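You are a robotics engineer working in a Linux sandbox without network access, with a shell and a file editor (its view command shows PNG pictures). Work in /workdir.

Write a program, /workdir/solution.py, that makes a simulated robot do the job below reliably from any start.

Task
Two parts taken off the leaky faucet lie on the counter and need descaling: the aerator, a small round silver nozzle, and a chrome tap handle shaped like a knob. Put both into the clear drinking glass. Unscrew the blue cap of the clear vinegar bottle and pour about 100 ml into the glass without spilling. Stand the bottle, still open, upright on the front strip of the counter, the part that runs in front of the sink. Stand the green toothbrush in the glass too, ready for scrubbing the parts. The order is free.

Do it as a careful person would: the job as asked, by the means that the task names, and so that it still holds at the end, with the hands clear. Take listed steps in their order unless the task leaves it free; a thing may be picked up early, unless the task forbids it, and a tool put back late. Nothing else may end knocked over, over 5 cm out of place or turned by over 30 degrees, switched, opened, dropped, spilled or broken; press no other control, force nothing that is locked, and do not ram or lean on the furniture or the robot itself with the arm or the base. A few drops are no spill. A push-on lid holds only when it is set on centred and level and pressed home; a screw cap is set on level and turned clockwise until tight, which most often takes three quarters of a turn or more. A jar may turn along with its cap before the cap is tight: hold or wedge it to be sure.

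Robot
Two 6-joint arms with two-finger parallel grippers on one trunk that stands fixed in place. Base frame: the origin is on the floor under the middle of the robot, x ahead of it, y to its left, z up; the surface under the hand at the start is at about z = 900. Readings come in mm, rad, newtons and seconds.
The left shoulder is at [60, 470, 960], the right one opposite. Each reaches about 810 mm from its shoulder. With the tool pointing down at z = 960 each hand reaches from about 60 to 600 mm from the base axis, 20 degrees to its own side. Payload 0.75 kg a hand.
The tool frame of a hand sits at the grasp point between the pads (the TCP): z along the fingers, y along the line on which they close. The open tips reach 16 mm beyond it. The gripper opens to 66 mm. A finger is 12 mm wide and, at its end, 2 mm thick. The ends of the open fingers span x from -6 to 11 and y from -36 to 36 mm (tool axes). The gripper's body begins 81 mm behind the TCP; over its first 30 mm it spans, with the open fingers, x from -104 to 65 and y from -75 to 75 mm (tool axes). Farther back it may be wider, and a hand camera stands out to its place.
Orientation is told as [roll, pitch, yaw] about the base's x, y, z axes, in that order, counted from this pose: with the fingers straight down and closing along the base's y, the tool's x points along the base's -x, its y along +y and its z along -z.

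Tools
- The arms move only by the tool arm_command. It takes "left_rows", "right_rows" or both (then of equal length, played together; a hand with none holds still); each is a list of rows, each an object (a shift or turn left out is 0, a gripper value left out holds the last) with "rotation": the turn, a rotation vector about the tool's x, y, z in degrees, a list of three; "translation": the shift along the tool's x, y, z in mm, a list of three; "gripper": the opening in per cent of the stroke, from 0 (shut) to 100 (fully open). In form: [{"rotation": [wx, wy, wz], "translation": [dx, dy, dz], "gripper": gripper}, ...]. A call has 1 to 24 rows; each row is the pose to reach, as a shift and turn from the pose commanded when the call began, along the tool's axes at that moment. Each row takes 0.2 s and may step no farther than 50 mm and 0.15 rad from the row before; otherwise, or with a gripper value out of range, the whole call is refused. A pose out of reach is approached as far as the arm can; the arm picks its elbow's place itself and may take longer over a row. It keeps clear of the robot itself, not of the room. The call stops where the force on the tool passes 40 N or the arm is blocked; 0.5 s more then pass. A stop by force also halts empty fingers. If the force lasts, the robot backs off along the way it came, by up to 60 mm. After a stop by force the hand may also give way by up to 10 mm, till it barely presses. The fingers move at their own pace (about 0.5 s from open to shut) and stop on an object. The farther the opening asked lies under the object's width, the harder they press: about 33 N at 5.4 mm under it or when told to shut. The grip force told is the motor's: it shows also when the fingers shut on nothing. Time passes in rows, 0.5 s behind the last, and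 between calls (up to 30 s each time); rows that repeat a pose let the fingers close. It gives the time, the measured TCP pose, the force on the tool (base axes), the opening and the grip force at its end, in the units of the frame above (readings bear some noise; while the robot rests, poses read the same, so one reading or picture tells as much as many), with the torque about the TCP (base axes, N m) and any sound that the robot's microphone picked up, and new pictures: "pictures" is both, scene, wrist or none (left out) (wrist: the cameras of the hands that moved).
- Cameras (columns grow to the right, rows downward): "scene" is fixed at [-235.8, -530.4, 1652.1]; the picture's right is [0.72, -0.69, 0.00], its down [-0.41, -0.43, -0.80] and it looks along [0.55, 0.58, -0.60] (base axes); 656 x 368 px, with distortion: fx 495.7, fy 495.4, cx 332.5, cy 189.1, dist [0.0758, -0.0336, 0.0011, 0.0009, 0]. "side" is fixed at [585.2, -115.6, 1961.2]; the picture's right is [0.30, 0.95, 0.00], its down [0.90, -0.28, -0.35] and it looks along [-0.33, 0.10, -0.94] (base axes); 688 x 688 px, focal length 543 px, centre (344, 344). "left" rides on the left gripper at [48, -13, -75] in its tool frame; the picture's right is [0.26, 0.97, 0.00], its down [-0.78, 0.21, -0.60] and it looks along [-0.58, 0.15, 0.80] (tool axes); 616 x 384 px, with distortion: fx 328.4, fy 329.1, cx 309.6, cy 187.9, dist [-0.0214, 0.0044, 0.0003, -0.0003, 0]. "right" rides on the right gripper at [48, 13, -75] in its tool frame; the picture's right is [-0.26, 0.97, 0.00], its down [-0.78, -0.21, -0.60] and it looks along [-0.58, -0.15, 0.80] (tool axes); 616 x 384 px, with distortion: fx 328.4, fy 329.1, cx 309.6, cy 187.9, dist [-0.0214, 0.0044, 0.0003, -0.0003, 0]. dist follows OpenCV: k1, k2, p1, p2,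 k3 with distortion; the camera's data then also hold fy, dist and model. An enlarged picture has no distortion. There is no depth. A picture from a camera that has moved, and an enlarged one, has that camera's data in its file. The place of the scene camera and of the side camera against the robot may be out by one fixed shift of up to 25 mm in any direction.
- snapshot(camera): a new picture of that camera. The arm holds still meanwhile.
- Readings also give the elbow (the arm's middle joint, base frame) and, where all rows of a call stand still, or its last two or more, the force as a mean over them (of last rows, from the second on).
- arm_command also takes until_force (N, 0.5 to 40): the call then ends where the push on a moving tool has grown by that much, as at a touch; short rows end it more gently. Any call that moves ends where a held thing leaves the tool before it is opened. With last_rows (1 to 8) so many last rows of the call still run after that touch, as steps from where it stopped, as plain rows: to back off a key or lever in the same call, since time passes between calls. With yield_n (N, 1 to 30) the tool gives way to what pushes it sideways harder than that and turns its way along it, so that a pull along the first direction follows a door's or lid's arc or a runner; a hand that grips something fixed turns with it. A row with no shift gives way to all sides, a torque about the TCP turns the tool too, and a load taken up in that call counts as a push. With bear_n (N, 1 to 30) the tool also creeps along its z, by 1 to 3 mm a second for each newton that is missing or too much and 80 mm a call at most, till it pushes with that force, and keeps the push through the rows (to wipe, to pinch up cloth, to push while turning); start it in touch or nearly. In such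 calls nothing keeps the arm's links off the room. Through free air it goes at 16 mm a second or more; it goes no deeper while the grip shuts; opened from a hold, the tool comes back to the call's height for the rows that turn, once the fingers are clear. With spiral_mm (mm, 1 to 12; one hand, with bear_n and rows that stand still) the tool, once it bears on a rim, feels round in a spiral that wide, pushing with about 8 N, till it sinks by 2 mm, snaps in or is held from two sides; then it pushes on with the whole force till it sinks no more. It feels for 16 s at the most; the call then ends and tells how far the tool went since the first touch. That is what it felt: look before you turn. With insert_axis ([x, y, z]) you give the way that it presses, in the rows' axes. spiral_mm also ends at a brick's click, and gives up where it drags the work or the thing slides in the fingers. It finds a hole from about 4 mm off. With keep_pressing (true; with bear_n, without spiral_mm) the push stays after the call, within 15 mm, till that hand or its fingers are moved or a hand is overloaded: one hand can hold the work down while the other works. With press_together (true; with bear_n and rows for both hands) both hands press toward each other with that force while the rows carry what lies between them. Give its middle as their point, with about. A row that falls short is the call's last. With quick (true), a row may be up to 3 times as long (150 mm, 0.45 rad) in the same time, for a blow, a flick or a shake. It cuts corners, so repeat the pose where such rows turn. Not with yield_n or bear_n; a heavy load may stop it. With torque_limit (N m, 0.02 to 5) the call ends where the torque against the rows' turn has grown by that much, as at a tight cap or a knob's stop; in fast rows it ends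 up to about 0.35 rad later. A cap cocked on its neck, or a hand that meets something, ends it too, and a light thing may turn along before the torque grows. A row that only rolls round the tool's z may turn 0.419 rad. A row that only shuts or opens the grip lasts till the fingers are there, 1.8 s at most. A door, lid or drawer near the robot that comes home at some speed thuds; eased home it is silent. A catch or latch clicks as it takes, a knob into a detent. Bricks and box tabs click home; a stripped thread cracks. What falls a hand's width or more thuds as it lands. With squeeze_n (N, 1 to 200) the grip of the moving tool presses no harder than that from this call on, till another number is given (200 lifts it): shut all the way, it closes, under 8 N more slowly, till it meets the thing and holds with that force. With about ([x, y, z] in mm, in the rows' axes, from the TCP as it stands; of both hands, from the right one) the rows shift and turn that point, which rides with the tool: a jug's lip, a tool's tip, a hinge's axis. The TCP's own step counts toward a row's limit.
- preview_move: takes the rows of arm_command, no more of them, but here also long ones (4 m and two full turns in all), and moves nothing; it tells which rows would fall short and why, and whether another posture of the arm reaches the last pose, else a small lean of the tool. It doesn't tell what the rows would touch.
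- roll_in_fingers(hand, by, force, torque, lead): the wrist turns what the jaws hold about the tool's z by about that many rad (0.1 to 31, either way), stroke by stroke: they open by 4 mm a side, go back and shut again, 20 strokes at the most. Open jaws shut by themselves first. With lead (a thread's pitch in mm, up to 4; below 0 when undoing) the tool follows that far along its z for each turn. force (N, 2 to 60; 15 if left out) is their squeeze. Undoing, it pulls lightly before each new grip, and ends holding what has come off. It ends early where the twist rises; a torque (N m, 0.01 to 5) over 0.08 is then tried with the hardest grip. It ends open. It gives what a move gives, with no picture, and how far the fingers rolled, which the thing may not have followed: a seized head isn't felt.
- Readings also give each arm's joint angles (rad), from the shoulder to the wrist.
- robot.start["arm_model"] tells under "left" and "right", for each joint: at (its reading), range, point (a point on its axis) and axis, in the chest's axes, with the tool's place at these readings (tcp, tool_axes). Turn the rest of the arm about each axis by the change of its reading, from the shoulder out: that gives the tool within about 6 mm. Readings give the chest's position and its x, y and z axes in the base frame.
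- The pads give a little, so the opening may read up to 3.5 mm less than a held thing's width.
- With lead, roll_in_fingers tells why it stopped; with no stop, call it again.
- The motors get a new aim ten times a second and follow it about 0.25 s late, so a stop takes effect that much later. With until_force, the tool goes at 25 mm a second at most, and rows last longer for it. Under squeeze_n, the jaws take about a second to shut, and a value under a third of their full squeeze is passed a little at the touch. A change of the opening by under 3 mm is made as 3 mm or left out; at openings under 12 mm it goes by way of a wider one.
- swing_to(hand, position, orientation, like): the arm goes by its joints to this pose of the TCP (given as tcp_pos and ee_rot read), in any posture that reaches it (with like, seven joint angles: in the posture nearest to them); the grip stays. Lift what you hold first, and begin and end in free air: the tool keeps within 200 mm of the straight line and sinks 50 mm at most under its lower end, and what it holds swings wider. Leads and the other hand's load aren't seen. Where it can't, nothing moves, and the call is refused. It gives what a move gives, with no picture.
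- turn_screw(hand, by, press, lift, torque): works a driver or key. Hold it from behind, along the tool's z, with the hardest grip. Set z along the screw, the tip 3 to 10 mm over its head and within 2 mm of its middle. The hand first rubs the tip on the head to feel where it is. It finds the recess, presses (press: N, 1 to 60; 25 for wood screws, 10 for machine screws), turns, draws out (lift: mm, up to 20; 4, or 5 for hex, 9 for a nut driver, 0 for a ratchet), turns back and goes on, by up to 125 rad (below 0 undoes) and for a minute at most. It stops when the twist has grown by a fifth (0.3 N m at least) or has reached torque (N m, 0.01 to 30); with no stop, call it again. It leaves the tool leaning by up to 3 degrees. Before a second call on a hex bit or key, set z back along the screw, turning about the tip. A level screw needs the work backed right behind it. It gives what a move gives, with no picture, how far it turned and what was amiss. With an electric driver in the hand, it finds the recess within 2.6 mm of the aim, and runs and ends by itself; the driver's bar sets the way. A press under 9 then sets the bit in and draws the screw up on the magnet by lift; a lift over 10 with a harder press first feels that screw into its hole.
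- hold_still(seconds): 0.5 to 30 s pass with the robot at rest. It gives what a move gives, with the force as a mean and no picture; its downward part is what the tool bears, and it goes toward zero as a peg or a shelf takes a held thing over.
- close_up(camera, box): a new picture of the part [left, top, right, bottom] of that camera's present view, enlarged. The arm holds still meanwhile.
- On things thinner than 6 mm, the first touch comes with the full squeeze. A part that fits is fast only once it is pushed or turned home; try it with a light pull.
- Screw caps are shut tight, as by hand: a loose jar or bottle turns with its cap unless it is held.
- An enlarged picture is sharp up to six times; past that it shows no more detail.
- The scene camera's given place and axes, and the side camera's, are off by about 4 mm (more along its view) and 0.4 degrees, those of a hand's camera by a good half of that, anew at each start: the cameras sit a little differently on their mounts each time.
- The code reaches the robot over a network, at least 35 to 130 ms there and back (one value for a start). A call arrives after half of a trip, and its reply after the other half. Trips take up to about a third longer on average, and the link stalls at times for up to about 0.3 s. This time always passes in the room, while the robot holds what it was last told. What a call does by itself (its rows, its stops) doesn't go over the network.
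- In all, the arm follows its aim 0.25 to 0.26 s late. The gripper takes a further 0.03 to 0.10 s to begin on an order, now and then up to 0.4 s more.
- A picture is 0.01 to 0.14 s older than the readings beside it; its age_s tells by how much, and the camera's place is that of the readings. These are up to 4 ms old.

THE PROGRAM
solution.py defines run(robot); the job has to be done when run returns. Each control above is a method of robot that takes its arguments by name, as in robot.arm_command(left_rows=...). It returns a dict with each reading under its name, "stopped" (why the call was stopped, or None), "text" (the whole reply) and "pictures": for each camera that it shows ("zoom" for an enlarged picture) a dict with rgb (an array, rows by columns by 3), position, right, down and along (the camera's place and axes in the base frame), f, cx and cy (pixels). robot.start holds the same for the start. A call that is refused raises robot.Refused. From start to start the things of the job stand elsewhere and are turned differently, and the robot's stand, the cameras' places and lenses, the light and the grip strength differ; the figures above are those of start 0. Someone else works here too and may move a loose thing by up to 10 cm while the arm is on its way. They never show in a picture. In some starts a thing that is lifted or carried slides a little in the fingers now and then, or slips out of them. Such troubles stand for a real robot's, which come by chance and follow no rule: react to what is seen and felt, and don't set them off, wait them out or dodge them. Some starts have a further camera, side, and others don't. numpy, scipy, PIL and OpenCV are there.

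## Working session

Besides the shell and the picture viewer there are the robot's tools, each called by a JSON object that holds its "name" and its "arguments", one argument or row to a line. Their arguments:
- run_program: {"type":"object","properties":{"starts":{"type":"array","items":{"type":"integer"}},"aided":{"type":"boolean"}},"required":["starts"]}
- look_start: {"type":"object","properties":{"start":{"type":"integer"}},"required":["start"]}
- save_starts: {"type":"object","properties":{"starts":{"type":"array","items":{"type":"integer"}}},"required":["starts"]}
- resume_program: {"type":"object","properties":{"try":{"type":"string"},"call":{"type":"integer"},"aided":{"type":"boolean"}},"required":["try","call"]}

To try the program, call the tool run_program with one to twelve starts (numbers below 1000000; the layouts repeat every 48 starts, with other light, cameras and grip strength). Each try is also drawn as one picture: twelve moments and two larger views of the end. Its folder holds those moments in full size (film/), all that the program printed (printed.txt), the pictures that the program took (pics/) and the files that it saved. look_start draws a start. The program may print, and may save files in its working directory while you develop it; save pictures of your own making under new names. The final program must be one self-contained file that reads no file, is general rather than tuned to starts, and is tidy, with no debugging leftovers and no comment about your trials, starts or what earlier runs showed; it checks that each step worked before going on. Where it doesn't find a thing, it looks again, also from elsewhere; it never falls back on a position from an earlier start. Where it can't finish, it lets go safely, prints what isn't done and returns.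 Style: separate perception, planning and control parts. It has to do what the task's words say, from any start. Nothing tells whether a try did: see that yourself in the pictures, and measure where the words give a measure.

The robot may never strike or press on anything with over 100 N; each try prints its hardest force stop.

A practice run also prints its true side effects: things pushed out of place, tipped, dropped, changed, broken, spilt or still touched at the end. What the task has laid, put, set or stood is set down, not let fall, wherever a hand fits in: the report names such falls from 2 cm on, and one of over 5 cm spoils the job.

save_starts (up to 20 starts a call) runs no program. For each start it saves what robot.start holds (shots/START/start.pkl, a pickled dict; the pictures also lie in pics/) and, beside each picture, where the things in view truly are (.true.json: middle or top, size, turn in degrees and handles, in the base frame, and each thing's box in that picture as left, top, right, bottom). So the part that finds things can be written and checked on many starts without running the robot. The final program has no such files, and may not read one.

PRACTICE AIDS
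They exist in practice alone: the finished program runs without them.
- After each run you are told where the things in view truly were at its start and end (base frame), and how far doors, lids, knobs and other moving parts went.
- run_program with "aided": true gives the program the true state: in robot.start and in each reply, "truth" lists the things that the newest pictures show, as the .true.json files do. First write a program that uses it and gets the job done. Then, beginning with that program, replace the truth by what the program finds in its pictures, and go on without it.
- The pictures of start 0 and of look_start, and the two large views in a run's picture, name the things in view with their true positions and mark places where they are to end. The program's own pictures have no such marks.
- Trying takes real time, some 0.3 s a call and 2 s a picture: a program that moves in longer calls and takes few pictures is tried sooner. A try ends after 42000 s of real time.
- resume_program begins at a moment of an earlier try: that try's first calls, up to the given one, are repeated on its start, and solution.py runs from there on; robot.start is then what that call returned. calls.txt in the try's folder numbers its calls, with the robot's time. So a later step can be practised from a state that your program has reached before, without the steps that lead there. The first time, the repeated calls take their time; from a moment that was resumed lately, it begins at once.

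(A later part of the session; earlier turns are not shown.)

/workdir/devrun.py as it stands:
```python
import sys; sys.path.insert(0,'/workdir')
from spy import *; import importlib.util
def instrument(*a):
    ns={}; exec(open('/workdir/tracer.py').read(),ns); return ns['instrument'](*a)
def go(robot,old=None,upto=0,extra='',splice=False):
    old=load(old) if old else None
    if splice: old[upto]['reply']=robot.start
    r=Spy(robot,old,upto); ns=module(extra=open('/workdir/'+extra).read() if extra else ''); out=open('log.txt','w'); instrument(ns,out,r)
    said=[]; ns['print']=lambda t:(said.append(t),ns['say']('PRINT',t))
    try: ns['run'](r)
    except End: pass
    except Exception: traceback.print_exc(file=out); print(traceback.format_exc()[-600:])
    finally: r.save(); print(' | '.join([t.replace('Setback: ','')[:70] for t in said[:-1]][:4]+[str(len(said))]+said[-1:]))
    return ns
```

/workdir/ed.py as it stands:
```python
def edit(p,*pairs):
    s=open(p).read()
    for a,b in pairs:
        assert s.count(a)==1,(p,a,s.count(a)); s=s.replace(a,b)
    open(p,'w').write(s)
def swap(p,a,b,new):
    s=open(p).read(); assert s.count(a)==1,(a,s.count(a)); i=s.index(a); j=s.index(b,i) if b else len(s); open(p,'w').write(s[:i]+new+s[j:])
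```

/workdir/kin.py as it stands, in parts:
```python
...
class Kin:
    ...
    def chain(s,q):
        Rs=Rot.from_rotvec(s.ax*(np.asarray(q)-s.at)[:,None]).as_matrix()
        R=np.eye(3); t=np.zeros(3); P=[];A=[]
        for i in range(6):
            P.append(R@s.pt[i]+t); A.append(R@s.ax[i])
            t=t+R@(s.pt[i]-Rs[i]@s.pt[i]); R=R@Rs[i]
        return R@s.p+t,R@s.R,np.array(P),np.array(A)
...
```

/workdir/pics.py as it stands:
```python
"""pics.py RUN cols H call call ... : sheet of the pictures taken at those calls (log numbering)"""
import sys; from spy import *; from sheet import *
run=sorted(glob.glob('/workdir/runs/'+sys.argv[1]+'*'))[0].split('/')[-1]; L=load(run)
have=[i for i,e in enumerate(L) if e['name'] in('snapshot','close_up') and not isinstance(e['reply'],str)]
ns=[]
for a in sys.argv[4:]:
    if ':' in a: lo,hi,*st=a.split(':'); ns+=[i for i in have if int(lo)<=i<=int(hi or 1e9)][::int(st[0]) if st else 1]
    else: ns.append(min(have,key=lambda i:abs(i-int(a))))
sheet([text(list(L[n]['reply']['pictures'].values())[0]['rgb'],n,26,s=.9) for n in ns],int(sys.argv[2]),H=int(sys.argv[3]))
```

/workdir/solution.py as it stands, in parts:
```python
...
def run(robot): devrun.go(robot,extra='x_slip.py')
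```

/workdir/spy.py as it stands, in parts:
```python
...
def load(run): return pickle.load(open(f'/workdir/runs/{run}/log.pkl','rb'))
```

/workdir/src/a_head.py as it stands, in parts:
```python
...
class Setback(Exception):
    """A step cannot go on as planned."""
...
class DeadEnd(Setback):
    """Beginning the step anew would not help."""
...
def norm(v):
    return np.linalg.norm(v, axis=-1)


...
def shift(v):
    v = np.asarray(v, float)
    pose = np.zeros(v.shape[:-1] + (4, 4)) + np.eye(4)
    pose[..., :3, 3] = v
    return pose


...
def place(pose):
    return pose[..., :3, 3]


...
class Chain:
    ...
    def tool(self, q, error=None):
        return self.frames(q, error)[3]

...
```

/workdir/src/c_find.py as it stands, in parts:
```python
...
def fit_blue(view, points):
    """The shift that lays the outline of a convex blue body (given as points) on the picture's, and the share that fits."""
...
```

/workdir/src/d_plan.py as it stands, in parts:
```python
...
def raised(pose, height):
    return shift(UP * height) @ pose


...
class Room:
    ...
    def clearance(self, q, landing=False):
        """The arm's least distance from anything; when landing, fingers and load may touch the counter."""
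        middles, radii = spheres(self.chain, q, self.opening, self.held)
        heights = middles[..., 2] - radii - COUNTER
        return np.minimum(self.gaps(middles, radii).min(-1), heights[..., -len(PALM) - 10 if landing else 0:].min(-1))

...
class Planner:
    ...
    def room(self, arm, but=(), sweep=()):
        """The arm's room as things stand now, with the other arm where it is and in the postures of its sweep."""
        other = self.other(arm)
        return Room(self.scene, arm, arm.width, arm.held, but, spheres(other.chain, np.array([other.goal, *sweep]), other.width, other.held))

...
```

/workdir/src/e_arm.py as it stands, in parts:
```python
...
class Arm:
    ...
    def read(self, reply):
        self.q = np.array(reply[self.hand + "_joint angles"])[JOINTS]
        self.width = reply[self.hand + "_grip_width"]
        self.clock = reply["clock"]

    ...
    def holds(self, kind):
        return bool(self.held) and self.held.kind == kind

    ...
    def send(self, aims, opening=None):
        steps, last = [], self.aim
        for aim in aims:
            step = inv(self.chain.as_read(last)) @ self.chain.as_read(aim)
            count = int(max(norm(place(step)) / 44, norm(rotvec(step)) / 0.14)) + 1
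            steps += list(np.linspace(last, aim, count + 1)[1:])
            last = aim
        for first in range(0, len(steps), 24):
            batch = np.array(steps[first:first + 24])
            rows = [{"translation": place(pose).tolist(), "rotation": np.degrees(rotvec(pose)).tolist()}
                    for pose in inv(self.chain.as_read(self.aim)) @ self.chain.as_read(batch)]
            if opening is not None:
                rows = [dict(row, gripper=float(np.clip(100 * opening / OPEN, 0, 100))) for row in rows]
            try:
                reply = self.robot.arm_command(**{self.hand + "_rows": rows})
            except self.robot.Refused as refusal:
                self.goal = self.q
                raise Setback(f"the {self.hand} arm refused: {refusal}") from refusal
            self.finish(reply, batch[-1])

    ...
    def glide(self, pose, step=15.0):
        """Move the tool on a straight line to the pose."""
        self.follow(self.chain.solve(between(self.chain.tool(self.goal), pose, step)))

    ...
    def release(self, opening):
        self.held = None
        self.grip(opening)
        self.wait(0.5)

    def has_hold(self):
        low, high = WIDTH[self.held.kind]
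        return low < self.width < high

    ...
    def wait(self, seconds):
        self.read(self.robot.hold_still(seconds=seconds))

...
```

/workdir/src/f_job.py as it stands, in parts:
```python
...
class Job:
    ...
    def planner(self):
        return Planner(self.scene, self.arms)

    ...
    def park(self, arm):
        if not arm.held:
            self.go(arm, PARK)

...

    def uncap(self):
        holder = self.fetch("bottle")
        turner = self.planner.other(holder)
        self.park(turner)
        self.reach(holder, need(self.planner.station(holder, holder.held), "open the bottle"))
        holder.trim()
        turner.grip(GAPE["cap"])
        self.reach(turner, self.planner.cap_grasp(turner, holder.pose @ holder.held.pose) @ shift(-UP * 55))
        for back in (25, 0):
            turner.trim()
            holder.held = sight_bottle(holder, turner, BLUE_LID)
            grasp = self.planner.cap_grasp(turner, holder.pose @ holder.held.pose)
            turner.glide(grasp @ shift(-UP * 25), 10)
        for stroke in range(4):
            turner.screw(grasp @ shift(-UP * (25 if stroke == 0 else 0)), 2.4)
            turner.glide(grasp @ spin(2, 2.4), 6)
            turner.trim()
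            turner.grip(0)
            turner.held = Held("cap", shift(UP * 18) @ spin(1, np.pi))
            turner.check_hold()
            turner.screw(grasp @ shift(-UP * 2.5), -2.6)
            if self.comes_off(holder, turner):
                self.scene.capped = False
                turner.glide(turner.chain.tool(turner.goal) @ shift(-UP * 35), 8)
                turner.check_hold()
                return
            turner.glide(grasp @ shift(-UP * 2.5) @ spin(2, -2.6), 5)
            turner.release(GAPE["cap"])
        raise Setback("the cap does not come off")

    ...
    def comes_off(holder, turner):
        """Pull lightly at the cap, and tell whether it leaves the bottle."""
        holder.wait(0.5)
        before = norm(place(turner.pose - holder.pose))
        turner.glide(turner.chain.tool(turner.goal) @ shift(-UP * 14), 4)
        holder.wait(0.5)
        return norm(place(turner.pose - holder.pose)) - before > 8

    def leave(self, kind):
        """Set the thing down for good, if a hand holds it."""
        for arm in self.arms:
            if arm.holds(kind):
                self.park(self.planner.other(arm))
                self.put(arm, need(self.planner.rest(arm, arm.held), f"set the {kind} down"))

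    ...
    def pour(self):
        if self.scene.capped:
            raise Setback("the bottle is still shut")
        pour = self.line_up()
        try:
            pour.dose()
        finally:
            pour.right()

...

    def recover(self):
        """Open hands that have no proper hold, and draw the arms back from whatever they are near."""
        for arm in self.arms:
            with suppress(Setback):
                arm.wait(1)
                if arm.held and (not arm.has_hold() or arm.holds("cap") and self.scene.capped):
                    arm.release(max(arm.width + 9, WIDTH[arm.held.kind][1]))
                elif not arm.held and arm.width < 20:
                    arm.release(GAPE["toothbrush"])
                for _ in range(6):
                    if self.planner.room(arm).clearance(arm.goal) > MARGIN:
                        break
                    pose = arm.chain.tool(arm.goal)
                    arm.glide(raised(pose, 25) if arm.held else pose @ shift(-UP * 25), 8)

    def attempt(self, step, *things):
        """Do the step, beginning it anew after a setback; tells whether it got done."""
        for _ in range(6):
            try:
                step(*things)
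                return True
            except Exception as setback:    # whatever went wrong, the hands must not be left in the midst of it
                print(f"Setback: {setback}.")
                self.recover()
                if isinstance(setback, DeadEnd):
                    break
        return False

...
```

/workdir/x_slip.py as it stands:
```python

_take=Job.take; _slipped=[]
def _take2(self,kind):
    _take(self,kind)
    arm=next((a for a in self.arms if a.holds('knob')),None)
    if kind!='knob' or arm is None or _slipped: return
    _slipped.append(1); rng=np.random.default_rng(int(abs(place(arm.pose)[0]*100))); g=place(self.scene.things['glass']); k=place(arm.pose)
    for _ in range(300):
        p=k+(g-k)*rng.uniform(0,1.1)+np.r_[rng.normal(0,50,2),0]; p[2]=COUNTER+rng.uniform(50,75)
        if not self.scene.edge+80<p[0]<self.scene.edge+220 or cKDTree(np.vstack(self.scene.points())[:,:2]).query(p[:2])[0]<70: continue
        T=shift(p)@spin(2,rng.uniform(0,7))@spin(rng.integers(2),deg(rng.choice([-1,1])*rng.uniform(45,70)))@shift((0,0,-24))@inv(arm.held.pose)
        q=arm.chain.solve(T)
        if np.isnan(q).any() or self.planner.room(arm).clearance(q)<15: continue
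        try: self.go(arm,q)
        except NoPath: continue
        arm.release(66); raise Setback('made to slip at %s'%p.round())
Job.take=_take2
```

View /workdir/runs/037_start42/film.png

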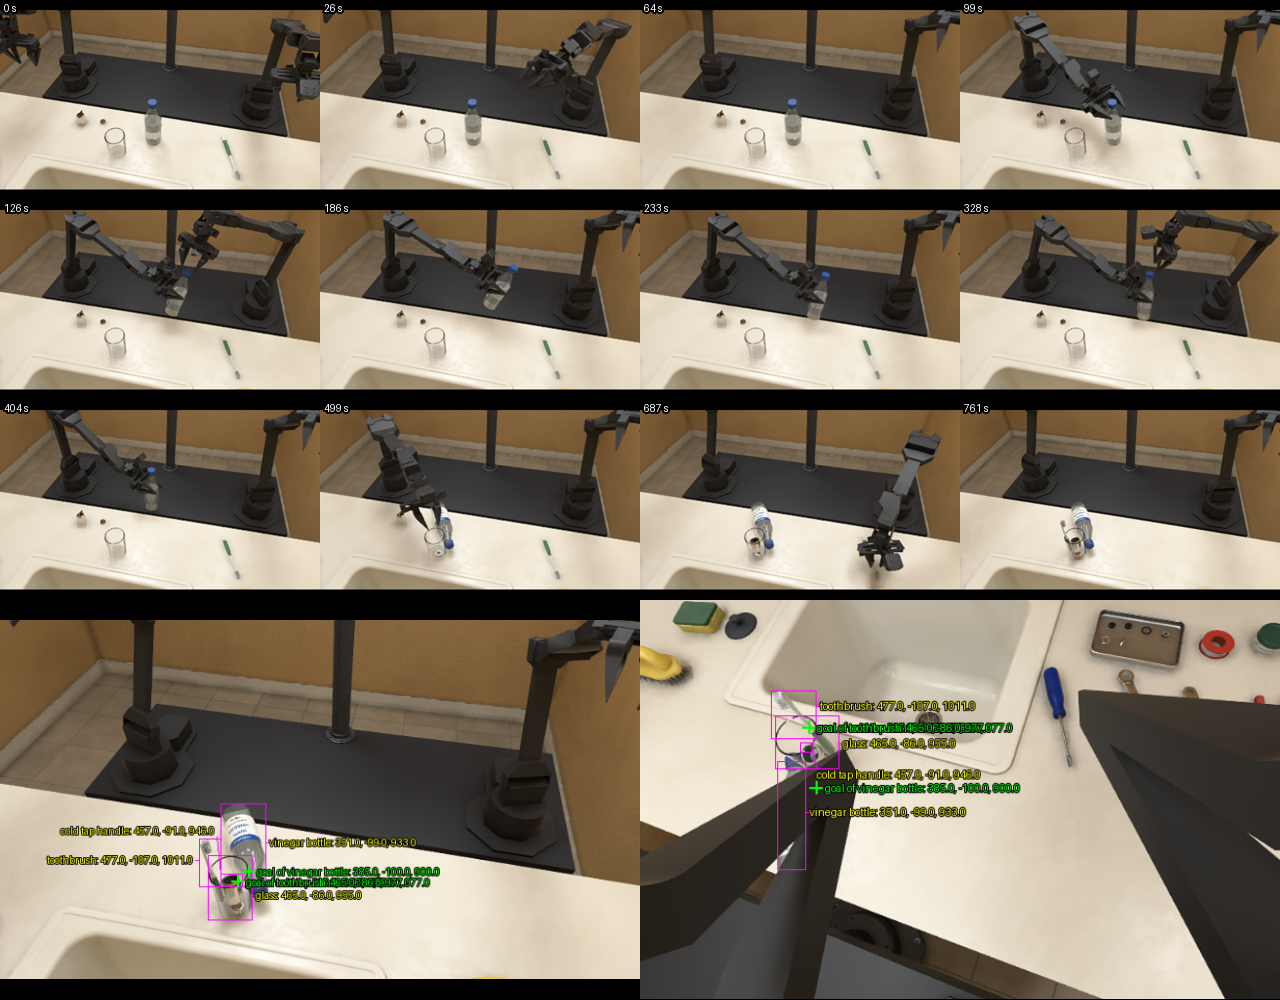

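```bash
cd /workdir && export OMP_NUM_THREADS=1 OPENBLAS_NUM_THREADS=1 && sed -n '/#164 trim/,/drop aerator/p' runs/037_start42/log.txt | grep -v "swing\|trim\|follow [LR] arr ->\|^!!" | cut -c1-110 | head -60; python - <<'E'
from spy import *
def show(run,a,b):
    L=load(run)
    for i in range(a,b):
        r=L[i]['reply']
        if isinstance(r,str) or 'left_tcp_pos' not in r: continue
        print(i,L[i]['name'][:4],np.array(r['left_tcp_pos']),'q5 %.2f'%r['left_joint angles'][6],'w',r['left_grip_width'],r['left_gripper_force'],'F',np.array(r['left_wrist_force']),'M',r['left_moment'],'R',np.array(r['right_tcp_pos']),r['right_grip_width'],r['right_gripper_force'],[k+str(r[k]) for k in r if 'sound' in k or 'hear' in k])
show('037_start42',96,104); show('037_start42',111,115); show('037_start42',148,151)
E
python pics.py 037_start42 4 300 87 90 137 142 165 168 200 230
```

```text
 #165 fit_blue arr -> ([-7.52, -13.3, 2.29] 0.478) 
 #170 fit_blue arr -> ([2.87, -7.3, -4.61] 0.878) 
 #175 grip L 0 ->  t=255 miss [0.3, 0.3, -0.6] w=30.8
 !! follow Setback the left arm stopped: stopped in row 13 (left hand): the held thing left the tool; the comm
PRINT Setback: the left arm stopped: stopped in row 13 (left hand): the held thing left the tool; the commande
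#176 recover 
 #178 grip L 35 ->  t=261 miss [-0.5, 0.1, -0.7] w=35.0
#182 uncap 
 #188 grip L 50 ->  t=276 miss [-1.3, 0.3, 3.2] w=50.0
 #194 fit_blue arr -> ([-9.33, -8.52, 8.88] 0.489) 
 #199 fit_blue arr -> ([-3.72, 5.85, 7.32] 0.478) 
 #204 grip L 0 ->  t=297 miss [-0.5, -0.5, 0.7] w=0.0
PRINT Setback: the left hand has no hold on the cap.
#204 recover 
 #206 grip L 35 ->  t=300 miss [-0.7, -0.1, 0.6] w=35.0
#211 uncap 
 #218 grip L 50 ->  t=319 miss [-1.0, -0.5, 3.6] w=50.0
 #224 fit_blue arr -> ([-0.74, 0.3, -6.24] 0.433) 
 #229 fit_blue arr -> ([1.66, -3.22, -7.33] 0.467) 
 #233 grip L 0 ->  t=339 miss [1.8, -0.6, -0.6] w=0.0
PRINT Setback: the left hand has no hold on the cap.
#233 recover 
 #235 grip L 35 ->  t=342 miss [1.3, -0.4, -1.3] w=35.0
#240 uncap 
 #247 grip L 50 ->  t=361 miss [-2.5, -0.5, 3.1] w=50.0
 #253 fit_blue arr -> ([13.95, 2.11, 8.23] 0.511) 
 #257 fit_blue arr -> ([3.43, -2.09, -3.28] 0.522) 
 #264 grip L 0 ->  t=383 miss [0.1, -0.6, 0.7] w=0.0
PRINT Setback: the left hand has no hold on the cap.
#264 recover 
 #266 grip L 35 ->  t=386 miss [0.0, -0.4, -0.0] w=35.0
#270 clear_hands 
 #270 leave bottle
  #272 put R P[488, -317, 1011]
   !! follow Setback the right arm stopped: stopped in row 13 (right hand): the arm was blocked; the commanded
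  !! put Setback the right arm stopped: stopped in row 13 (right hand): the arm was blocked; the commanded pos
 !! leave Setback the right arm stopped: stopped in row 13 (right hand): the arm was blocked; the commanded po
 PRINT Setback: the right arm stopped: stopped in row 13 (right hand): the arm was blocked; the commanded pose
 #274 recover 
  !! follow Setback the right arm stopped: stopped in row 4 (right hand): the held thing left the tool; the co
 #277 leave bottle
  #277 put R P[488, -317, 1011]
  !! put Setback the right hand has no hold on the bottle
 !! leave Setback the right hand has no hold on the bottle
 PRINT Setback: the right hand has no hold on the bottle.
 #278 recover 
  #281 grip R 66 ->  t=424 miss [-0.4, -0.9, 5.7] w=65.8
 #282 leave bottle
#282 leave cap
#282 pour 
PRINT Setback: the bottle is still shut.
#282 recover 
#284 pour 
PRINT Setback: the bottle is still shut.
#284 recover 
#286 pour 
PRINT Setback: the bottle is still shut.
#286 recover 
#288 pour 
PRINT Setback: the bottle is still shut.
96 arm_ [ 207.1  133.  1146.1] q5 -2.40 w 50.0 0.0 F [ -0.6   0.6 -10.1] M [-0.17, 0.04, 0.01] R [ 236.4  122.5 1038.1] 54.6 25.9 []
97 arm_ [ 207.2  132.7 1147. ] q5 -2.40 w 29.7 27.0 F [ 2.6 -8.4  1.4] M [0.31, 0.1, 0.05] R [ 236.4  122.2 1038.6] 54.6 25.7 []
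98 arm_ [ 203.4  132.5 1151. ] q5 0.67 w 30.1 27.0 F [ -3.8   6.3 -19.3] M [-0.51, -0.11, -0.06] R [ 233.5  122.6 1040.7] 54.6 25.2 []
99 arm_ [ 204.4  133.2 1152.8] q5 2.60 w 29.7 27.2 F [ 2.6 -4.7 -1.6] M [-0.2, 0.07, -0.07] R [ 234.4  122.4 1041.2] 54.6 25.9 []
100 hold [ 204.3  133.2 1153. ] q5 2.60 w 29.7 26.7 F [ 2.  -4.3 -2. ] M [-0.14, 0.07, -0.04] R [ 234.4  122.4 1041.4] 54.6 25.9 []
101 arm_ [ 203.6  135.7 1160.3] q5 2.61 w 29.7 27.4 F [ -5.1  11.  -12.6] M [-0.36, -0.08, -0.06] R [ 234.9  122.4 1041.8] 54.6 26.0 []
102 hold [ 203.7  135.8 1161. ] q5 2.61 w 29.7 27.6 F [ -4.9  10.6 -12.6] M [-0.32, -0.12, -0.06] R [ 234.9  122.3 1042. ] 54.6 26.3 []
103 arm_ [ 208.   132.4 1152. ] q5 2.60 w 30.1 27.2 F [ 3.4 -6.5 18.4] M [0.31, 0.27, -0.04] R [ 237.2  121.1 1040.8] 54.6 25.9 []
111 arm_ [ 206.4  132.6 1146. ] q5 -2.40 w 50.0 0.0 F [-0.2 -1.4  4.3] M [-0.29, -0.17, 0.06] R [ 236.7  121.1 1044.4] 54.6 25.5 []
112 arm_ [ 206.5  133.  1145.3] q5 -2.41 w 29.7 25.7 F [-0.8 -0.2  2.6] M [-0.1, -0.16, 0.06] R [ 236.7  121.  1044.5] 54.6 25.7 []
113 arm_ [ 202.4  130.5 1146.3] q5 -0.98 w 0.0 19.9 F [-2.2 -1.4  0.1] M [0.11, -0.07, 0.06] R [ 238.5  120.3 1044.4] 54.6 24.7 []
114 hold [ 202.3  130.4 1146.3] q5 -0.98 w 0.0 20.1 F [ 0.   0.1 -0.2] M [0.06, -0.02, 0.05] R [ 238.5  120.2 1043.9] 54.6 25.6 []
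148 arm_ [ 203.5  139.7 1154.6] q5 -2.40 w 50.0 0.1 F [  7.  -14.1  12. ] M [0.34, 0.13, 0.04] R [ 231.9  126.5 1046.9] 54.6 25.8 []
149 arm_ [ 202.7  139.2 1155. ] q5 -2.40 w 30.1 27.1 F [  6.4 -12.3   8.4] M [0.08, 0.16, -0.05] R [ 231.6  126.4 1047.4] 54.6 25.6 []
150 arm_ [ 206.3  141.7 1156.8] q5 -0.81 w 0.0 19.4 F [ 0.4 -0.5  1.5] M [0.12, 0.16, -0.02] R [ 229.9  126.5 1047.4] 54.6 25.2 []
```

View /workdir/v/a.png

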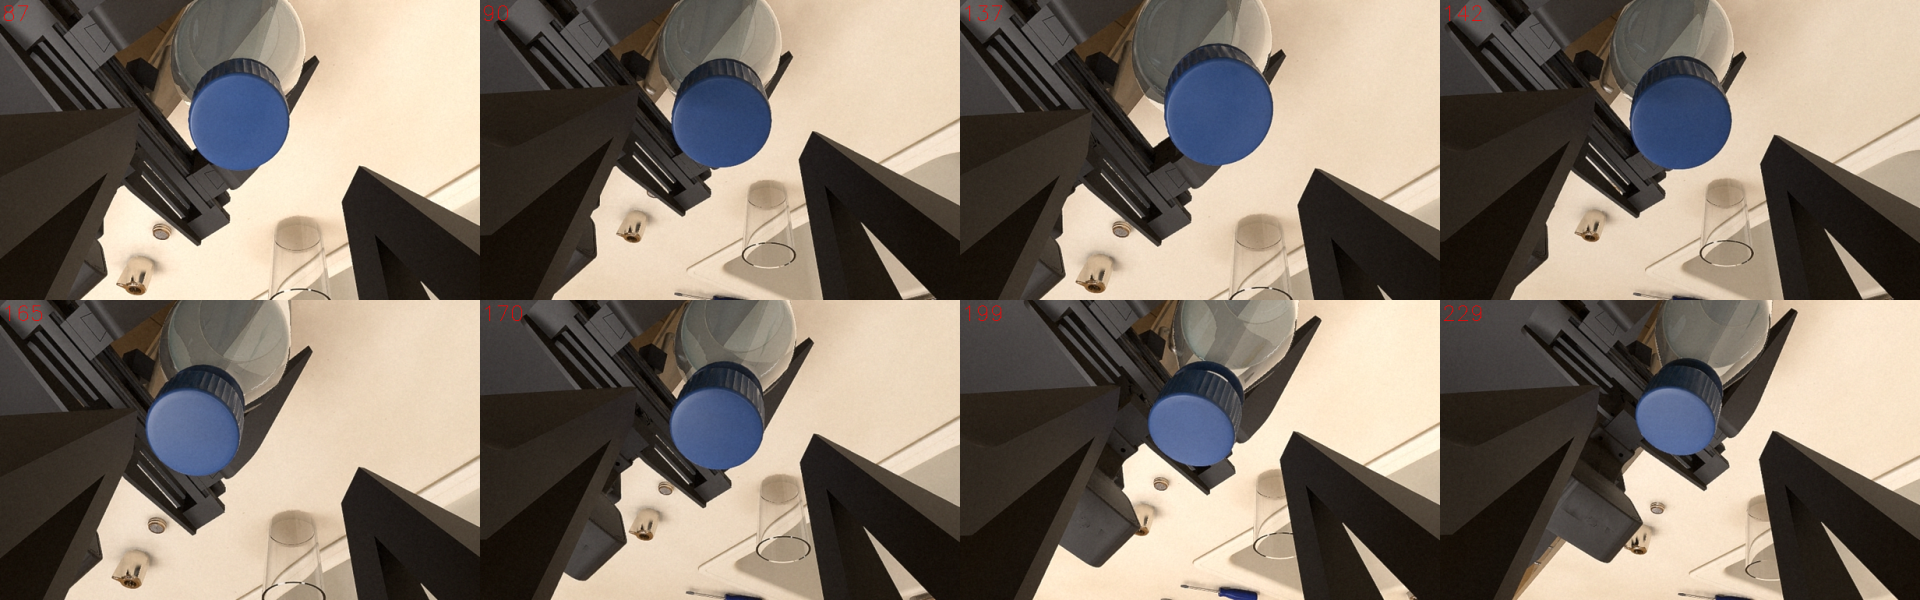

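```bash
cd /workdir && export OMP_NUM_THREADS=1 OPENBLAS_NUM_THREADS=1 && cat > t_cap.py <<'E'
from spy import *; import re,sys
for f in sorted(sum([glob.glob('runs/%s*/log.txt'%a) for a in sys.argv[1:]],[])):
    T=open(f).read(); run=f.split('/')[1]
    m=re.findall(r'#(\d+) comes_off (\w) (\w) -> (\w+)',T)
    if not m: continue
    L=load(run); h={'L':'left','R':'right'}; H,U=h[m[0][1]],h[m[0][2]]; o=[]
    for c,_,_,res in m:
        c=int(c); rs=[L[i]['reply'] for i in range(c-5,c+1) if L[i]['name']=='arm_command']
        d=[np.linalg.norm(np.array(r[U+'_tcp_pos'])-r[H+'_tcp_pos']) for r in rs]
        o.append('w%s d%s F%s'%('/'.join('%.1f'%r[U+'_grip_width'] for r in rs[:3]),'/'.join('%.0f'%x for x in d),'/'.join('%.0f'%np.linalg.norm(r[U+'_wrist_force']) for r in rs)))
    print(run.replace('start',''),H[0],'g%.0f'%rs[0][U+'_gripper_force'],' | '.join(o))
E
python t_cap.py 033 035 037
```

```text
033_13 l g32 w30.5/30.5/30.2 d118/120/121/132 F5/9/5/19
033_16 l g27 w30.1/30.1/30.1 d96/99/99/110 F9/5/4/19
033_17 l g33 w30.2/30.2/30.2 d102/104/105/114 F15/15/5/15
033_20 r g33 w30.4/30.4/30.4 d110/112/114/128 F10/3/3/9
033_21 l g28 w30.0/30.0/30.0 d100/101/103/114 F6/2/9/19
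033_22 l g33 w30.1/30.1/30.1 d103/105/106/115 F6/15/11/13
033_24 l g30 w30.5/30.5/30.5 d114/117/118/132 F17/6/1/12
033_25 l g33 w30.4/30.4/30.0 d96/99/98/110 F6/6/12/17
033_66 r g33 w30.3/30.0/30.0 d99/101/102/114 F6/16/1/18
033_67 r g33 w30.7/30.4/30.4 d101/102/104/117 F4/10/6/15
035_26 l g33 w30.3/30.3/30.3 d116/118/119/130 F15/21/6/19
035_28 l g32 w30.0/30.0/30.0 d106/107/108/118 F7/3/1/19
035_29 l g32 w30.0/30.0/30.0 d99/101/102/114 F2/4/3/19
035_30 l g34 w29.9/29.9/29.9 d94/97/98/108 F3/11/4/17
035_31 l g32 w30.3/30.3/30.3 d97/99/100/111 F7/10/14/18
035_33 l g32 w30.4/30.4/30.4 d100/103/103/116 F6/12/3/9
035_34 l g33 w30.2/30.2/30.2 d114/116/117/128 F15/8/11/9
035_36 r g33 w30.1/29.7/29.7 d96/98/99/108 F12/14/5/17
037_37 l g33 w30.4/30.4/30.4 d104/106/107/119 F17/8/13/18
037_38 l g33 w30.0/30.0/30.0 d100/101/103/111 F11/15/6/18
037_39 r g30 w30.0/30.0/30.0 d102/104/105/116 F21/11/5/19
037_42 r g27 w29.7/30.1/29.7 d113/115/116/123 F9/21/6/17
037_43 l g32 w29.9/29.9/29.9 d98/98/100/111 F16/8/7/20
```

```bash
cd /workdir && export OMP_NUM_THREADS=1 OPENBLAS_NUM_THREADS=1 && python - <<'E'
import re,glob,numpy as np
o=[]
for f in sorted(glob.glob('runs/03[357]*/log.txt')):
    T=open(f).read(); T=T[T.index(' uncap'):]; T=T[:T.index('comes_off')] if 'comes_off' in T else ''
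    m=re.findall(r'fit_blue arr -> \(\[(.*?)\] (\S+)\)',T)[-2:]
    if m: v=sum(np.array(eval(a)) for a,_ in m); o.append('%s:%s/%s'%(f.split('start')[1][:2],v.round().astype(int).tolist(),min(b for _,b in m)[1:4]))
print(*[x.replace(' ','') for x in o])
E
python - <<'E'
from ed import *
edit('src/f_job.py',
('''        turner.glide(turner.chain.tool(turner.goal) @ shift(-UP * 14), 4)
        holder.wait(0.5)
        return norm(place(turner.pose - holder.pose)) - before > 8
''','''        turner.glide(turner.pose @ shift(-UP * 20), 4)
        holder.wait(0.5)
        return norm(place(turner.pose - holder.pose)) - before > 10
'''),
('''        holder.wait(0.5)
        before = norm''','''        for arm in (holder, turner):
            arm.wait(0.5)
        before = norm'''),
('''turner.glide(turner.chain.tool(turner.goal) @ shift(-UP * 35), 8)''','''turner.glide(turner.chain.tool(turner.goal) @ shift(-UP * 30), 8)'''))
swap('src/f_job.py','    def recover(','    def attempt(','''    def recover(self):
        """Open hands that have no proper hold, and draw the arms back from whatever they are near, empty ones first."""
        for arm in self.arms:
            with suppress(Setback):
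                arm.wait(1)
                if arm.held and (not arm.has_hold() or arm.holds("cap") and self.scene.capped):
                    arm.release(max(arm.width + 9, GAPE[arm.held.kind]))
                elif not arm.held and arm.width < 20:
                    arm.release(GAPE["toothbrush"])
        for arm in sorted(self.arms, key=lambda arm: (bool(arm.held), -place(arm.pose)[2])):
            with suppress(Setback):
                for _ in range(6):
                    if self.planner.room(arm).clearance(arm.goal) > MARGIN:
                        break
                    pose = arm.chain.tool(arm.goal)
                    arm.glide(raised(pose, 25) if arm.held else pose @ shift(-UP * 25), 8)
                self.park(arm)

''')
E
```

```text
13:[1,7,5]/.91 16:[-1,-1,7]/.91 17:[-7,6,2]/.95 20:[3,-3,-1]/.98 21:[-5,3,7]/.93 22:[1,3,4]/.86 24:[2,4,2]/.8 25:[-1,-1,6]/.87 66:[-2,-3,3]/ 67:[0,-4,5]/.98 26:[1,2,6]/.91 28:[0,10,5]/.88 29:[1,1,1]/.9 30:[-1,2,2]/.88 31:[3,0,-2]/.87 33:[-1,-1,2]/.87 34:[-1,1,3]/.93 36:[-1,-2,8]/.95 37:[1,4,6]/.86 38:[6,1,4]/.87 39:[0,-2,6]/.98 42:[1,-4,2]/.97 43:[-3,17,4]/.71
```

```bash
cd /workdir && export OMP_NUM_THREADS=1 OPENBLAS_NUM_THREADS=1 && python - <<'E'
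from ed import *
edit('src/f_job.py',
('''max(arm.width + 9, GAPE[arm.held.kind])''','''max(arm.width + 9, WIDTH[arm.held.kind][1])'''),
('''    def uncap(self):
''','''    def uncap(self):
        """Hold the bottle out to the other hand, which twists the cap off; after a setback the bottle is taken anew."""
        if not self.scene.capped:
            return
        self.leave("bottle")
'''),
('''        for arm in (holder, turner):
            arm.wait(0.5)
        before = norm''','''        holder.wait(0.5)
        before = norm'''),
('''            raise Setback("the bottle is still shut")''','''            raise DeadEnd("the bottle is still shut")'''))
E
python - <<'E'
from spy import *
L=load('037_start43')
T=open('runs/037_start43/log.txt').read()
import re
print(re.findall(r'#\d+ (?:fit_blue.*|refine bottle.*|grip . 0.*)',T)[:12])
E
python pics.py 037_start43 3 300 64:100
```

```text
['#65 fit_blue arr -> ([-1.11, -0.77, 1.56] 0.7) ', '#65 refine bottle -> True P[450, 59, 900] yaw 0', '#67 fit_blue arr -> ([-0.3, 0.24, 1.62] 0.767) ', '#67 refine bottle -> True P[449, 59, 900] yaw 0', '#73 grip L 0 ->  t=100 miss [-1.0, -1.1, -0.6] w=53.3', '#84 fit_blue arr -> ([-2.34, 17.28, 3.18] 0.711) ', '#86 fit_blue arr -> ([-0.42, -0.49, 0.88] 0.811) ', '#93 grip R 0 ->  t=128 miss [-0.9, 2.0, -0.1] w=29.9', '#134 fit_blue arr -> ([-0.48, 0.99, -2.71] 0.589) ', '#218 fit_blue arr -> ([10.13, -10.26, -0.24] 0.6) ', '#218 refine bottle -> True P[467, 182, 900] yaw 0', '#241 grip R 0 ->  t=293 miss [-0.5, -0.4, -0.5] w=23.4']
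```

View /workdir/v/a.png

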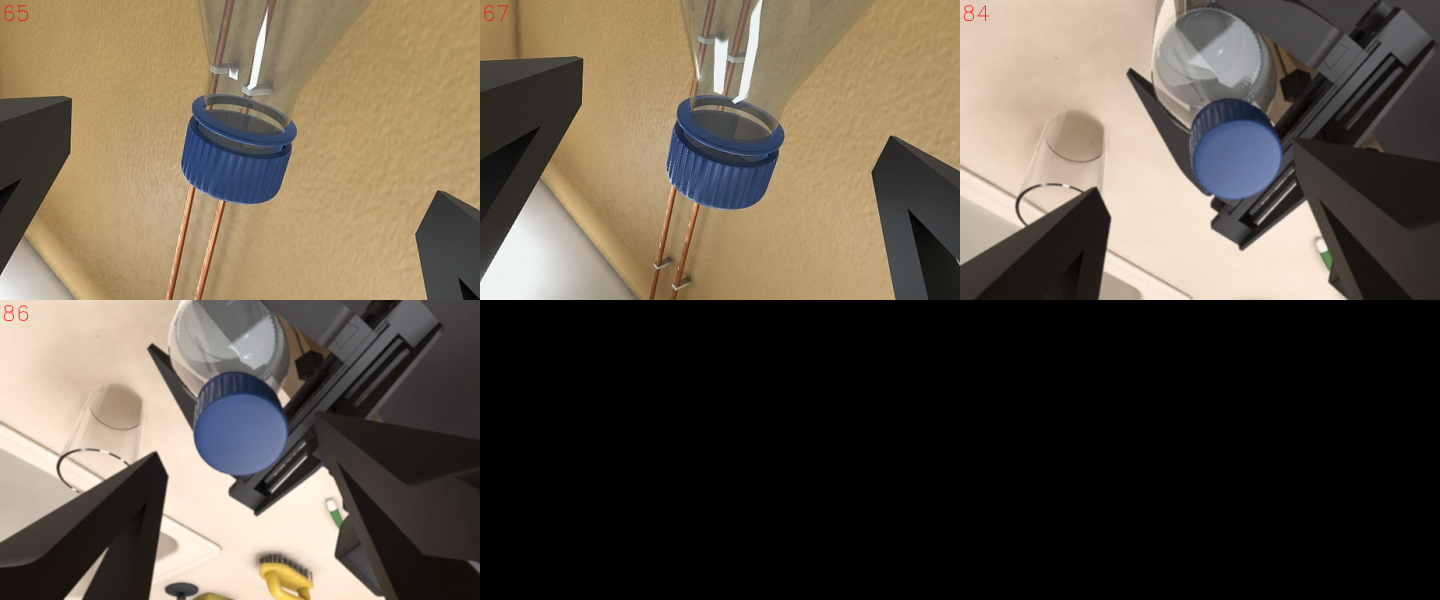

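```bash
cd /workdir && sed -i 's/rng.uniform(45,70)/rng.uniform(60,85)/' x_slip.py && rm -f runs/0[012]*/log.pkl.bak; cat solution.py
```

```text
import sys; sys.path.insert(0,'/workdir')
import devrun
def run(robot): devrun.go(robot,extra='x_slip.py')
```

{"name": "run_program", "arguments": {
  "starts": [42,44,45,47,61,115]
}}

```text
start 42: the program ran to its end; ended at 586 s after 469 calls; force stops 0; side effects: none; picture: runs/038_start42/film.png
truly, at the start (base frame, mm): aerator middle [331.0, -201.0, 905.0], turned -88.0 degrees; glass middle [464.0, -86.0, 955.0], turned -148.0 degrees; cold tap handle middle [343.0, -289.0, 924.0], turned -163.0 degrees; vinegar bottle middle [376.0, 35.0, 1009.0], turned -93.0 degrees; counter front strip top [385.0, -100.0, 900.0], turned -90.0 degrees; toothbrush middle [390.0, 341.0, 908.0], turned 18.0 degrees; scrubbing brush middle [560.0, 408.0, 942.0], turned -87.0 degrees; vinegar bottle cap middle [376.0, 35.0, 1113.0], turned -93.0 degrees
truly, at the end (base frame, mm): aerator middle [477.0, -78.0, 921.0], turned -85.0 degrees; glass middle [464.0, -86.0, 955.0], turned -148.0 degrees; cold tap handle middle [461.0, -83.0, 945.0], turned 119.0 degrees; vinegar bottle middle [457.0, -338.0, 1009.0], turned -133.0 degrees; counter front strip top [385.0, -100.0, 900.0], turned -90.0 degrees; toothbrush middle [484.0, -98.0, 1010.0], turned 27.0 degrees
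truly, parts that move: left sink cupboard door turns from 0 (shut) to 100 (open) degrees: 0 at the start, 0 to 0 on the way, 0 at the end; right sink cupboard door turns from 0 (shut) to 100 (open) degrees: 0 at the start, 0 to 0 on the way, 0 at the end; top left unit drawer slides from 0 (shut) to 495 (open) mm: 0 at the start, 0 to 0 on the way, 0 at the end; second left unit drawer slides from 0 (shut) to 495 (open) mm: 0 at the start, 0 to 0 on the way, 0 at the end
The glass holds about 107 ml. | made to slip at [ 359. -226.  967.]. | 3 | The job is done.

start 44: the program ran to its end; ended at 587 s after 468 calls; force stops 0; side effects: none; picture: runs/038_start44/film.png
truly, at the start (base frame, mm): aerator middle [468.0, -251.0, 905.0], turned 47.0 degrees; glass middle [379.0, -88.0, 955.0], turned -172.0 degrees; cold tap handle middle [325.0, -243.0, 924.0], turned -109.0 degrees; vinegar bottle middle [445.0, 9.0, 1009.0], turned -14.0 degrees; counter front strip top [435.0, 0.0, 900.0], turned -90.0 degrees; toothbrush middle [367.0, 342.0, 908.0], turned 169.0 degrees; scrubbing brush middle [536.0, 453.0, 942.0], turned -87.0 degrees
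truly, at the end (base frame, mm): aerator middle [393.0, -80.0, 921.0], turned 74.0 degrees; glass middle [379.0, -89.0, 955.0], turned -172.0 degrees; cold tap handle middle [378.0, -93.0, 948.0], turned -18.0 degrees; vinegar bottle middle [506.0, 89.0, 1009.0], turned -3.0 degrees; counter front strip top [435.0, 0.0, 900.0], turned -90.0 degrees; toothbrush middle [392.0, -109.0, 1011.0], turned -59.0 degrees
truly, parts that move: right unit drawer slides from 0 (shut) to 495 (open) mm: 0 at the start, 0 to 0 on the way, 0 at the end; spout outlet turns from 0 (shut) to 0 (open) degrees: 0 at the start, 0 to 0 on the way, 0 at the end; right sink cupboard door turns from 0 (shut) to 100 (open) degrees: 0 at the start, 0 to 0 on the way, 0 at the end; left sink cupboard door turns from 0 (shut) to 100 (open) degrees: 0 at the start, 0 to 0 on the way, 0 at the end
The glass holds about 108 ml. | made to slip at [ 432. -182.  951.]. | 3 | The job is done.

start 45: the program ran to its end; ended at 598 s after 507 calls; force stops 0; side effects: none; picture: runs/038_start45/film.png
truly, at the start (base frame, mm): aerator middle [457.0, -334.0, 905.0], turned -177.0 degrees; glass middle [371.0, -50.0, 955.0], turned 125.0 degrees; cold tap handle middle [333.0, -190.0, 924.0], turned 95.0 degrees; vinegar bottle middle [466.0, 67.0, 1009.0], turned -88.0 degrees; counter front strip top [385.0, 0.0, 900.0], turned -90.0 degrees; toothbrush middle [428.0, 319.0, 908.0], turned -113.0 degrees; scrubbing brush middle [560.0, 414.0, 942.0], turned -87.0 degrees; vinegar bottle cap middle [466.0, 67.0, 1113.0], turned -88.0 degrees
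truly, at the end (base frame, mm): aerator middle [377.0, -32.0, 921.0], turned -150.0 degrees; glass middle [370.0, -46.0, 955.0], turned 126.0 degrees; cold tap handle middle [372.0, -51.0, 949.0], turned 125.0 degrees; vinegar bottle middle [458.0, 117.0, 1009.0], turned -80.0 degrees; counter front strip top [385.0, 0.0, 900.0], turned -90.0 degrees; toothbrush middle [359.0, -21.0, 1011.0], turned 37.0 degrees
truly, parts that move: spout outlet turns from 0 (shut) to 0 (open) degrees: 0 at the start, 0 to 0 on the way, 0 at the end; top left unit drawer slides from 0 (shut) to 495 (open) mm: 0 at the start, 0 to 0 on the way, 0 at the end
The glass holds about 96 ml. | made to slip at [ 348. -162.  970.]. | 3 | The job is done.

start 47: the program ran to its end; ended at 658 s after 545 calls; force stops 0; side effects: none; picture: runs/038_start47/film.png
truly, at the start (base frame, mm): aerator middle [474.0, -314.0, 905.0], turned 116.0 degrees; glass middle [451.0, -121.0, 955.0], turned 142.0 degrees; cold tap handle middle [294.0, -104.0, 924.0], turned 10.0 degrees; vinegar bottle middle [430.0, 104.0, 1009.0], turned -68.0 degrees; counter front strip top [385.0, -50.0, 900.0], turned -90.0 degrees; toothbrush middle [466.0, 323.0, 908.0], turned -110.0 degrees; scrubbing brush middle [560.0, 453.0, 942.0], turned -87.0 degrees; vinegar bottle cap middle [430.0, 104.0, 1113.0], turned -68.0 degrees
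truly, at the end (base frame, mm): aerator middle [463.0, -110.0, 921.0], turned 130.0 degrees; glass middle [451.0, -121.0, 955.0], turned 142.0 degrees; cold tap handle middle [450.0, -126.0, 948.0], turned 4.0 degrees; vinegar bottle middle [459.0, 74.0, 1009.0], turned -71.0 degrees; counter front strip top [385.0, -50.0, 900.0], turned -90.0 degrees; toothbrush middle [465.0, -136.0, 1011.0], turned 17.0 degrees
truly, parts that move: spout outlet turns from 0 (shut) to 0 (open) degrees: 0 at the start, 0 to 0 on the way, 0 at the end; swing spout turns from -60 (shut) to 60 (open) degrees: 17 at the start, 17 to 17 on the way, 17 at the end
The glass holds about 104 ml. | made to slip at [ 383. -250.  961.]. | 3 | The job is done.

start 61: the program ran to its end; ended at 628 s after 487 calls; force stops 0; side effects: none; picture: runs/038_start61/film.png
truly, at the start (base frame, mm): aerator middle [541.0, -292.0, 905.0], turned -136.0 degrees; glass middle [553.0, -15.0, 955.0], turned 170.0 degrees; cold tap handle middle [508.0, -223.0, 924.0], turned 54.0 degrees; vinegar bottle middle [514.0, 110.0, 1009.0], turned -121.0 degrees; counter front strip top [485.0, -100.0, 900.0], turned -90.0 degrees; toothbrush middle [536.0, 295.0, 908.0], turned 93.0 degrees; scrubbing brush middle [660.0, 455.0, 942.0], turned -87.0 degrees; vinegar bottle cap middle [514.0, 110.0, 1113.0], turned -121.0 degrees
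truly, at the end (base frame, mm): aerator middle [561.0, -3.0, 921.0], turned -138.0 degrees; glass middle [553.0, -15.0, 955.0], turned 170.0 degrees; cold tap handle middle [546.0, -16.0, 946.0], turned 98.0 degrees; vinegar bottle middle [555.0, 105.0, 1009.0], turned -118.0 degrees; counter front strip top [485.0, -100.0, 900.0], turned -90.0 degrees; toothbrush middle [567.0, -1.0, 1021.0], turned -166.0 degrees
truly, parts that move: right unit drawer slides from 0 (shut) to 495 (open) mm: 0 at the start, 0 to 0 on the way, 0 at the end; right sink cupboard door turns from 0 (shut) to 100 (open) degrees: 0 at the start, 0 to 0 on the way, 0 at the end; top left unit drawer slides from 0 (shut) to 495 (open) mm: 0 at the start, 0 to 0 on the way, 0 at the end
The glass holds about 96 ml. | made to slip at [ 439. -229.  954.]. | 3 | The job is done.

start 115: the program ran to its end; ended at 782 s after 629 calls; force stops 0; side effects: none; picture: runs/038_start115/film.png
truly, at the start (base frame, mm): aerator middle [550.0, -110.0, 905.0], turned -14.0 degrees; glass middle [520.0, -190.0, 955.0], turned 174.0 degrees; cold tap handle middle [536.0, -289.0, 924.0], turned -103.0 degrees; vinegar bottle middle [525.0, 180.0, 1009.0], turned 85.0 degrees; counter front strip top [535.0, 50.0, 900.0], turned -90.0 degrees; toothbrush middle [580.0, 322.0, 908.0], turned 65.0 degrees; vinegar bottle cap middle [525.0, 180.0, 1113.0], turned 85.0 degrees
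truly, at the end (base frame, mm): aerator middle [534.0, -182.0, 921.0], turned 42.0 degrees; glass middle [519.0, -189.0, 955.0], turned 174.0 degrees; cold tap handle middle [517.0, -194.0, 948.0], turned -35.0 degrees; vinegar bottle middle [559.0, 26.0, 1009.0], turned 66.0 degrees; counter front strip top [535.0, 50.0, 900.0], turned -90.0 degrees; toothbrush middle [508.0, -159.0, 1014.0], turned 151.0 degrees
truly, parts that move: second left unit drawer slides from 0 (shut) to 495 (open) mm: 0 at the start, 0 to 0 on the way, 0 at the end; spout outlet turns from 0 (shut) to 0 (open) degrees: 0 at the start, 0 to 0 on the way, 0 at the end; right sink cupboard door turns from 0 (shut) to 100 (open) degrees: 0 at the start, 0 to 0 on the way, 0 at the end; left sink cupboard door turns from 0 (shut) to 100 (open) degrees: 0 at the start, 0 to 0 on the way, 0 at the end
The glass holds about 113 ml. | made to slip at [ 594. -268.  974.]. | the right arm stopped: stopped in row 6 (right hand): the held thing l | 4 | The job is done.
```

```bash
cd /workdir; for s in 42 44 45 47 61 115; do echo -n "$s: "; sed -n '/made to slip/,$p' runs/038_start$s/log.txt | grep -h "find knob\|refine knob\|grip . 0\|area_in" | head -5 | cut -c1-90 | sed 's/t=[0-9]* miss.*w=/w=/; s/#[0-9]* //' | tr -s ' ' | tr '\n' ' '; echo; done; ./lg 038_start115 "made to slip at .*[.]$" withdraw | cut -c1-100 | grep -v '!!' | head -50; grep -h "comes_off" runs/038_*/log.txt | tr '\n' ' '
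```

```text
42:  find knob ( ) -> True P[310, -297, 917] yaw 12  refine knob -> True P[310, -297, 917] yaw 12  refine knob -> True P[310, -297, 917] yaw 12  grip R 0 -> w=33.9  area_in arr P[464, -85, 900] 50 -> 2.63e+03  
44:  find knob ( ) -> True P[360, -173, 917] yaw 156  refine knob -> True P[360, -173, 917] yaw 156  refine knob -> True P[360, -173, 917] yaw 156  grip R 0 -> w=36.6  area_in arr P[381, -90, 900] 50 -> 1.49e+03  
45:  find knob ( ) -> True P[314, -141, 917] yaw 24  refine knob -> True P[314, -141, 917] yaw 24  refine knob -> True P[314, -141, 917] yaw 24  grip R 0 -> w=36.5  area_in arr P[370, -50, 900] 50 -> 1.71e+03  
47:  find knob ( ) -> True P[383, -96, 900] yaw -90  refine knob -> True P[384, -99, 900] yaw -90  refine knob -> True P[385, -99, 900] yaw -90  grip L 0 -> w=36.4  area_in arr P[452, -119, 900] 50 -> 2.19e+03  
61:  find knob ( ) -> True P[407, -289, 917] yaw 12  refine knob -> True P[407, -289, 917] yaw 12  refine knob -> True P[407, -289, 917] yaw 12  grip R 0 -> w=33.8  area_in arr P[554, -20, 900] 50 -> 1.92e+03  
115:  find knob ( ) -> True P[494, -288, 917] yaw 132  refine knob -> True P[494, -288, 917] yaw 132  refine knob -> True P[494, -288, 917] yaw 132  grip R 0 -> w=36.4  find knob ( ) -> True P[498, -297, 917] yaw 120 
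PRINT Setback: made to slip at [ 594. -268.  974.].
#344 recover
#348 drop knob
  #348 take knob
   #348 search knob
    #402 find knob -> True P[494, -288, 917] yaw 132
   #407 refine knob -> True P[494, -288, 917] yaw 132
   #410 refine knob -> True P[494, -288, 917] yaw 132
PRINT Setback: the right arm stopped: stopped in row 6 (right hand): the held thing left the tool; t
#418 recover
#424 drop knob
  #424 take knob
   #424 search knob
    #472 find knob -> True P[498, -297, 917] yaw 120
   #479 refine knob -> True P[498, -297, 917] yaw 120
   #484 refine knob -> True P[498, -297, 917] yaw 120
   #505 refine glass -> True P[517, -186, 900]
  #505 watch R 105 -> True
 #516 area_in P[517, -186, 900] 50 -> 1.69e+03
#516 stand_brush
 #516 offer_brush
   #516 take toothbrush
    #527 refine toothbrush -> True P[566, 290, 900] yaw 65
    #532 refine toothbrush -> True P[566, 291, 900] yaw 65
   #545 hand_over L P[454, 16, 1043]
    #562 fit_brush P[454, 16, 1043] P[3, 1, 19] -> (P[2, 1, 19] 0.89)
    #584 refine glass -> True P[518, -187, 900]
   #584 watch R 135 -> True
  #588 fit_brush P[518, -186, 1185] P[75, 0, 4] -> (P[80, 0, 7] 0.966)
 #615 probe R P[535, -177, 1053] -> 8.61
 #623 area_in P[518, -187, 900] 110 -> 622
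#623 withdraw
 #141 comes_off R L -> True   #102 comes_off R L -> True   #101 comes_off L R -> True   #108 comes_off L R -> True   #101 comes_off R L -> True   #98 comes_off L R -> True  
```

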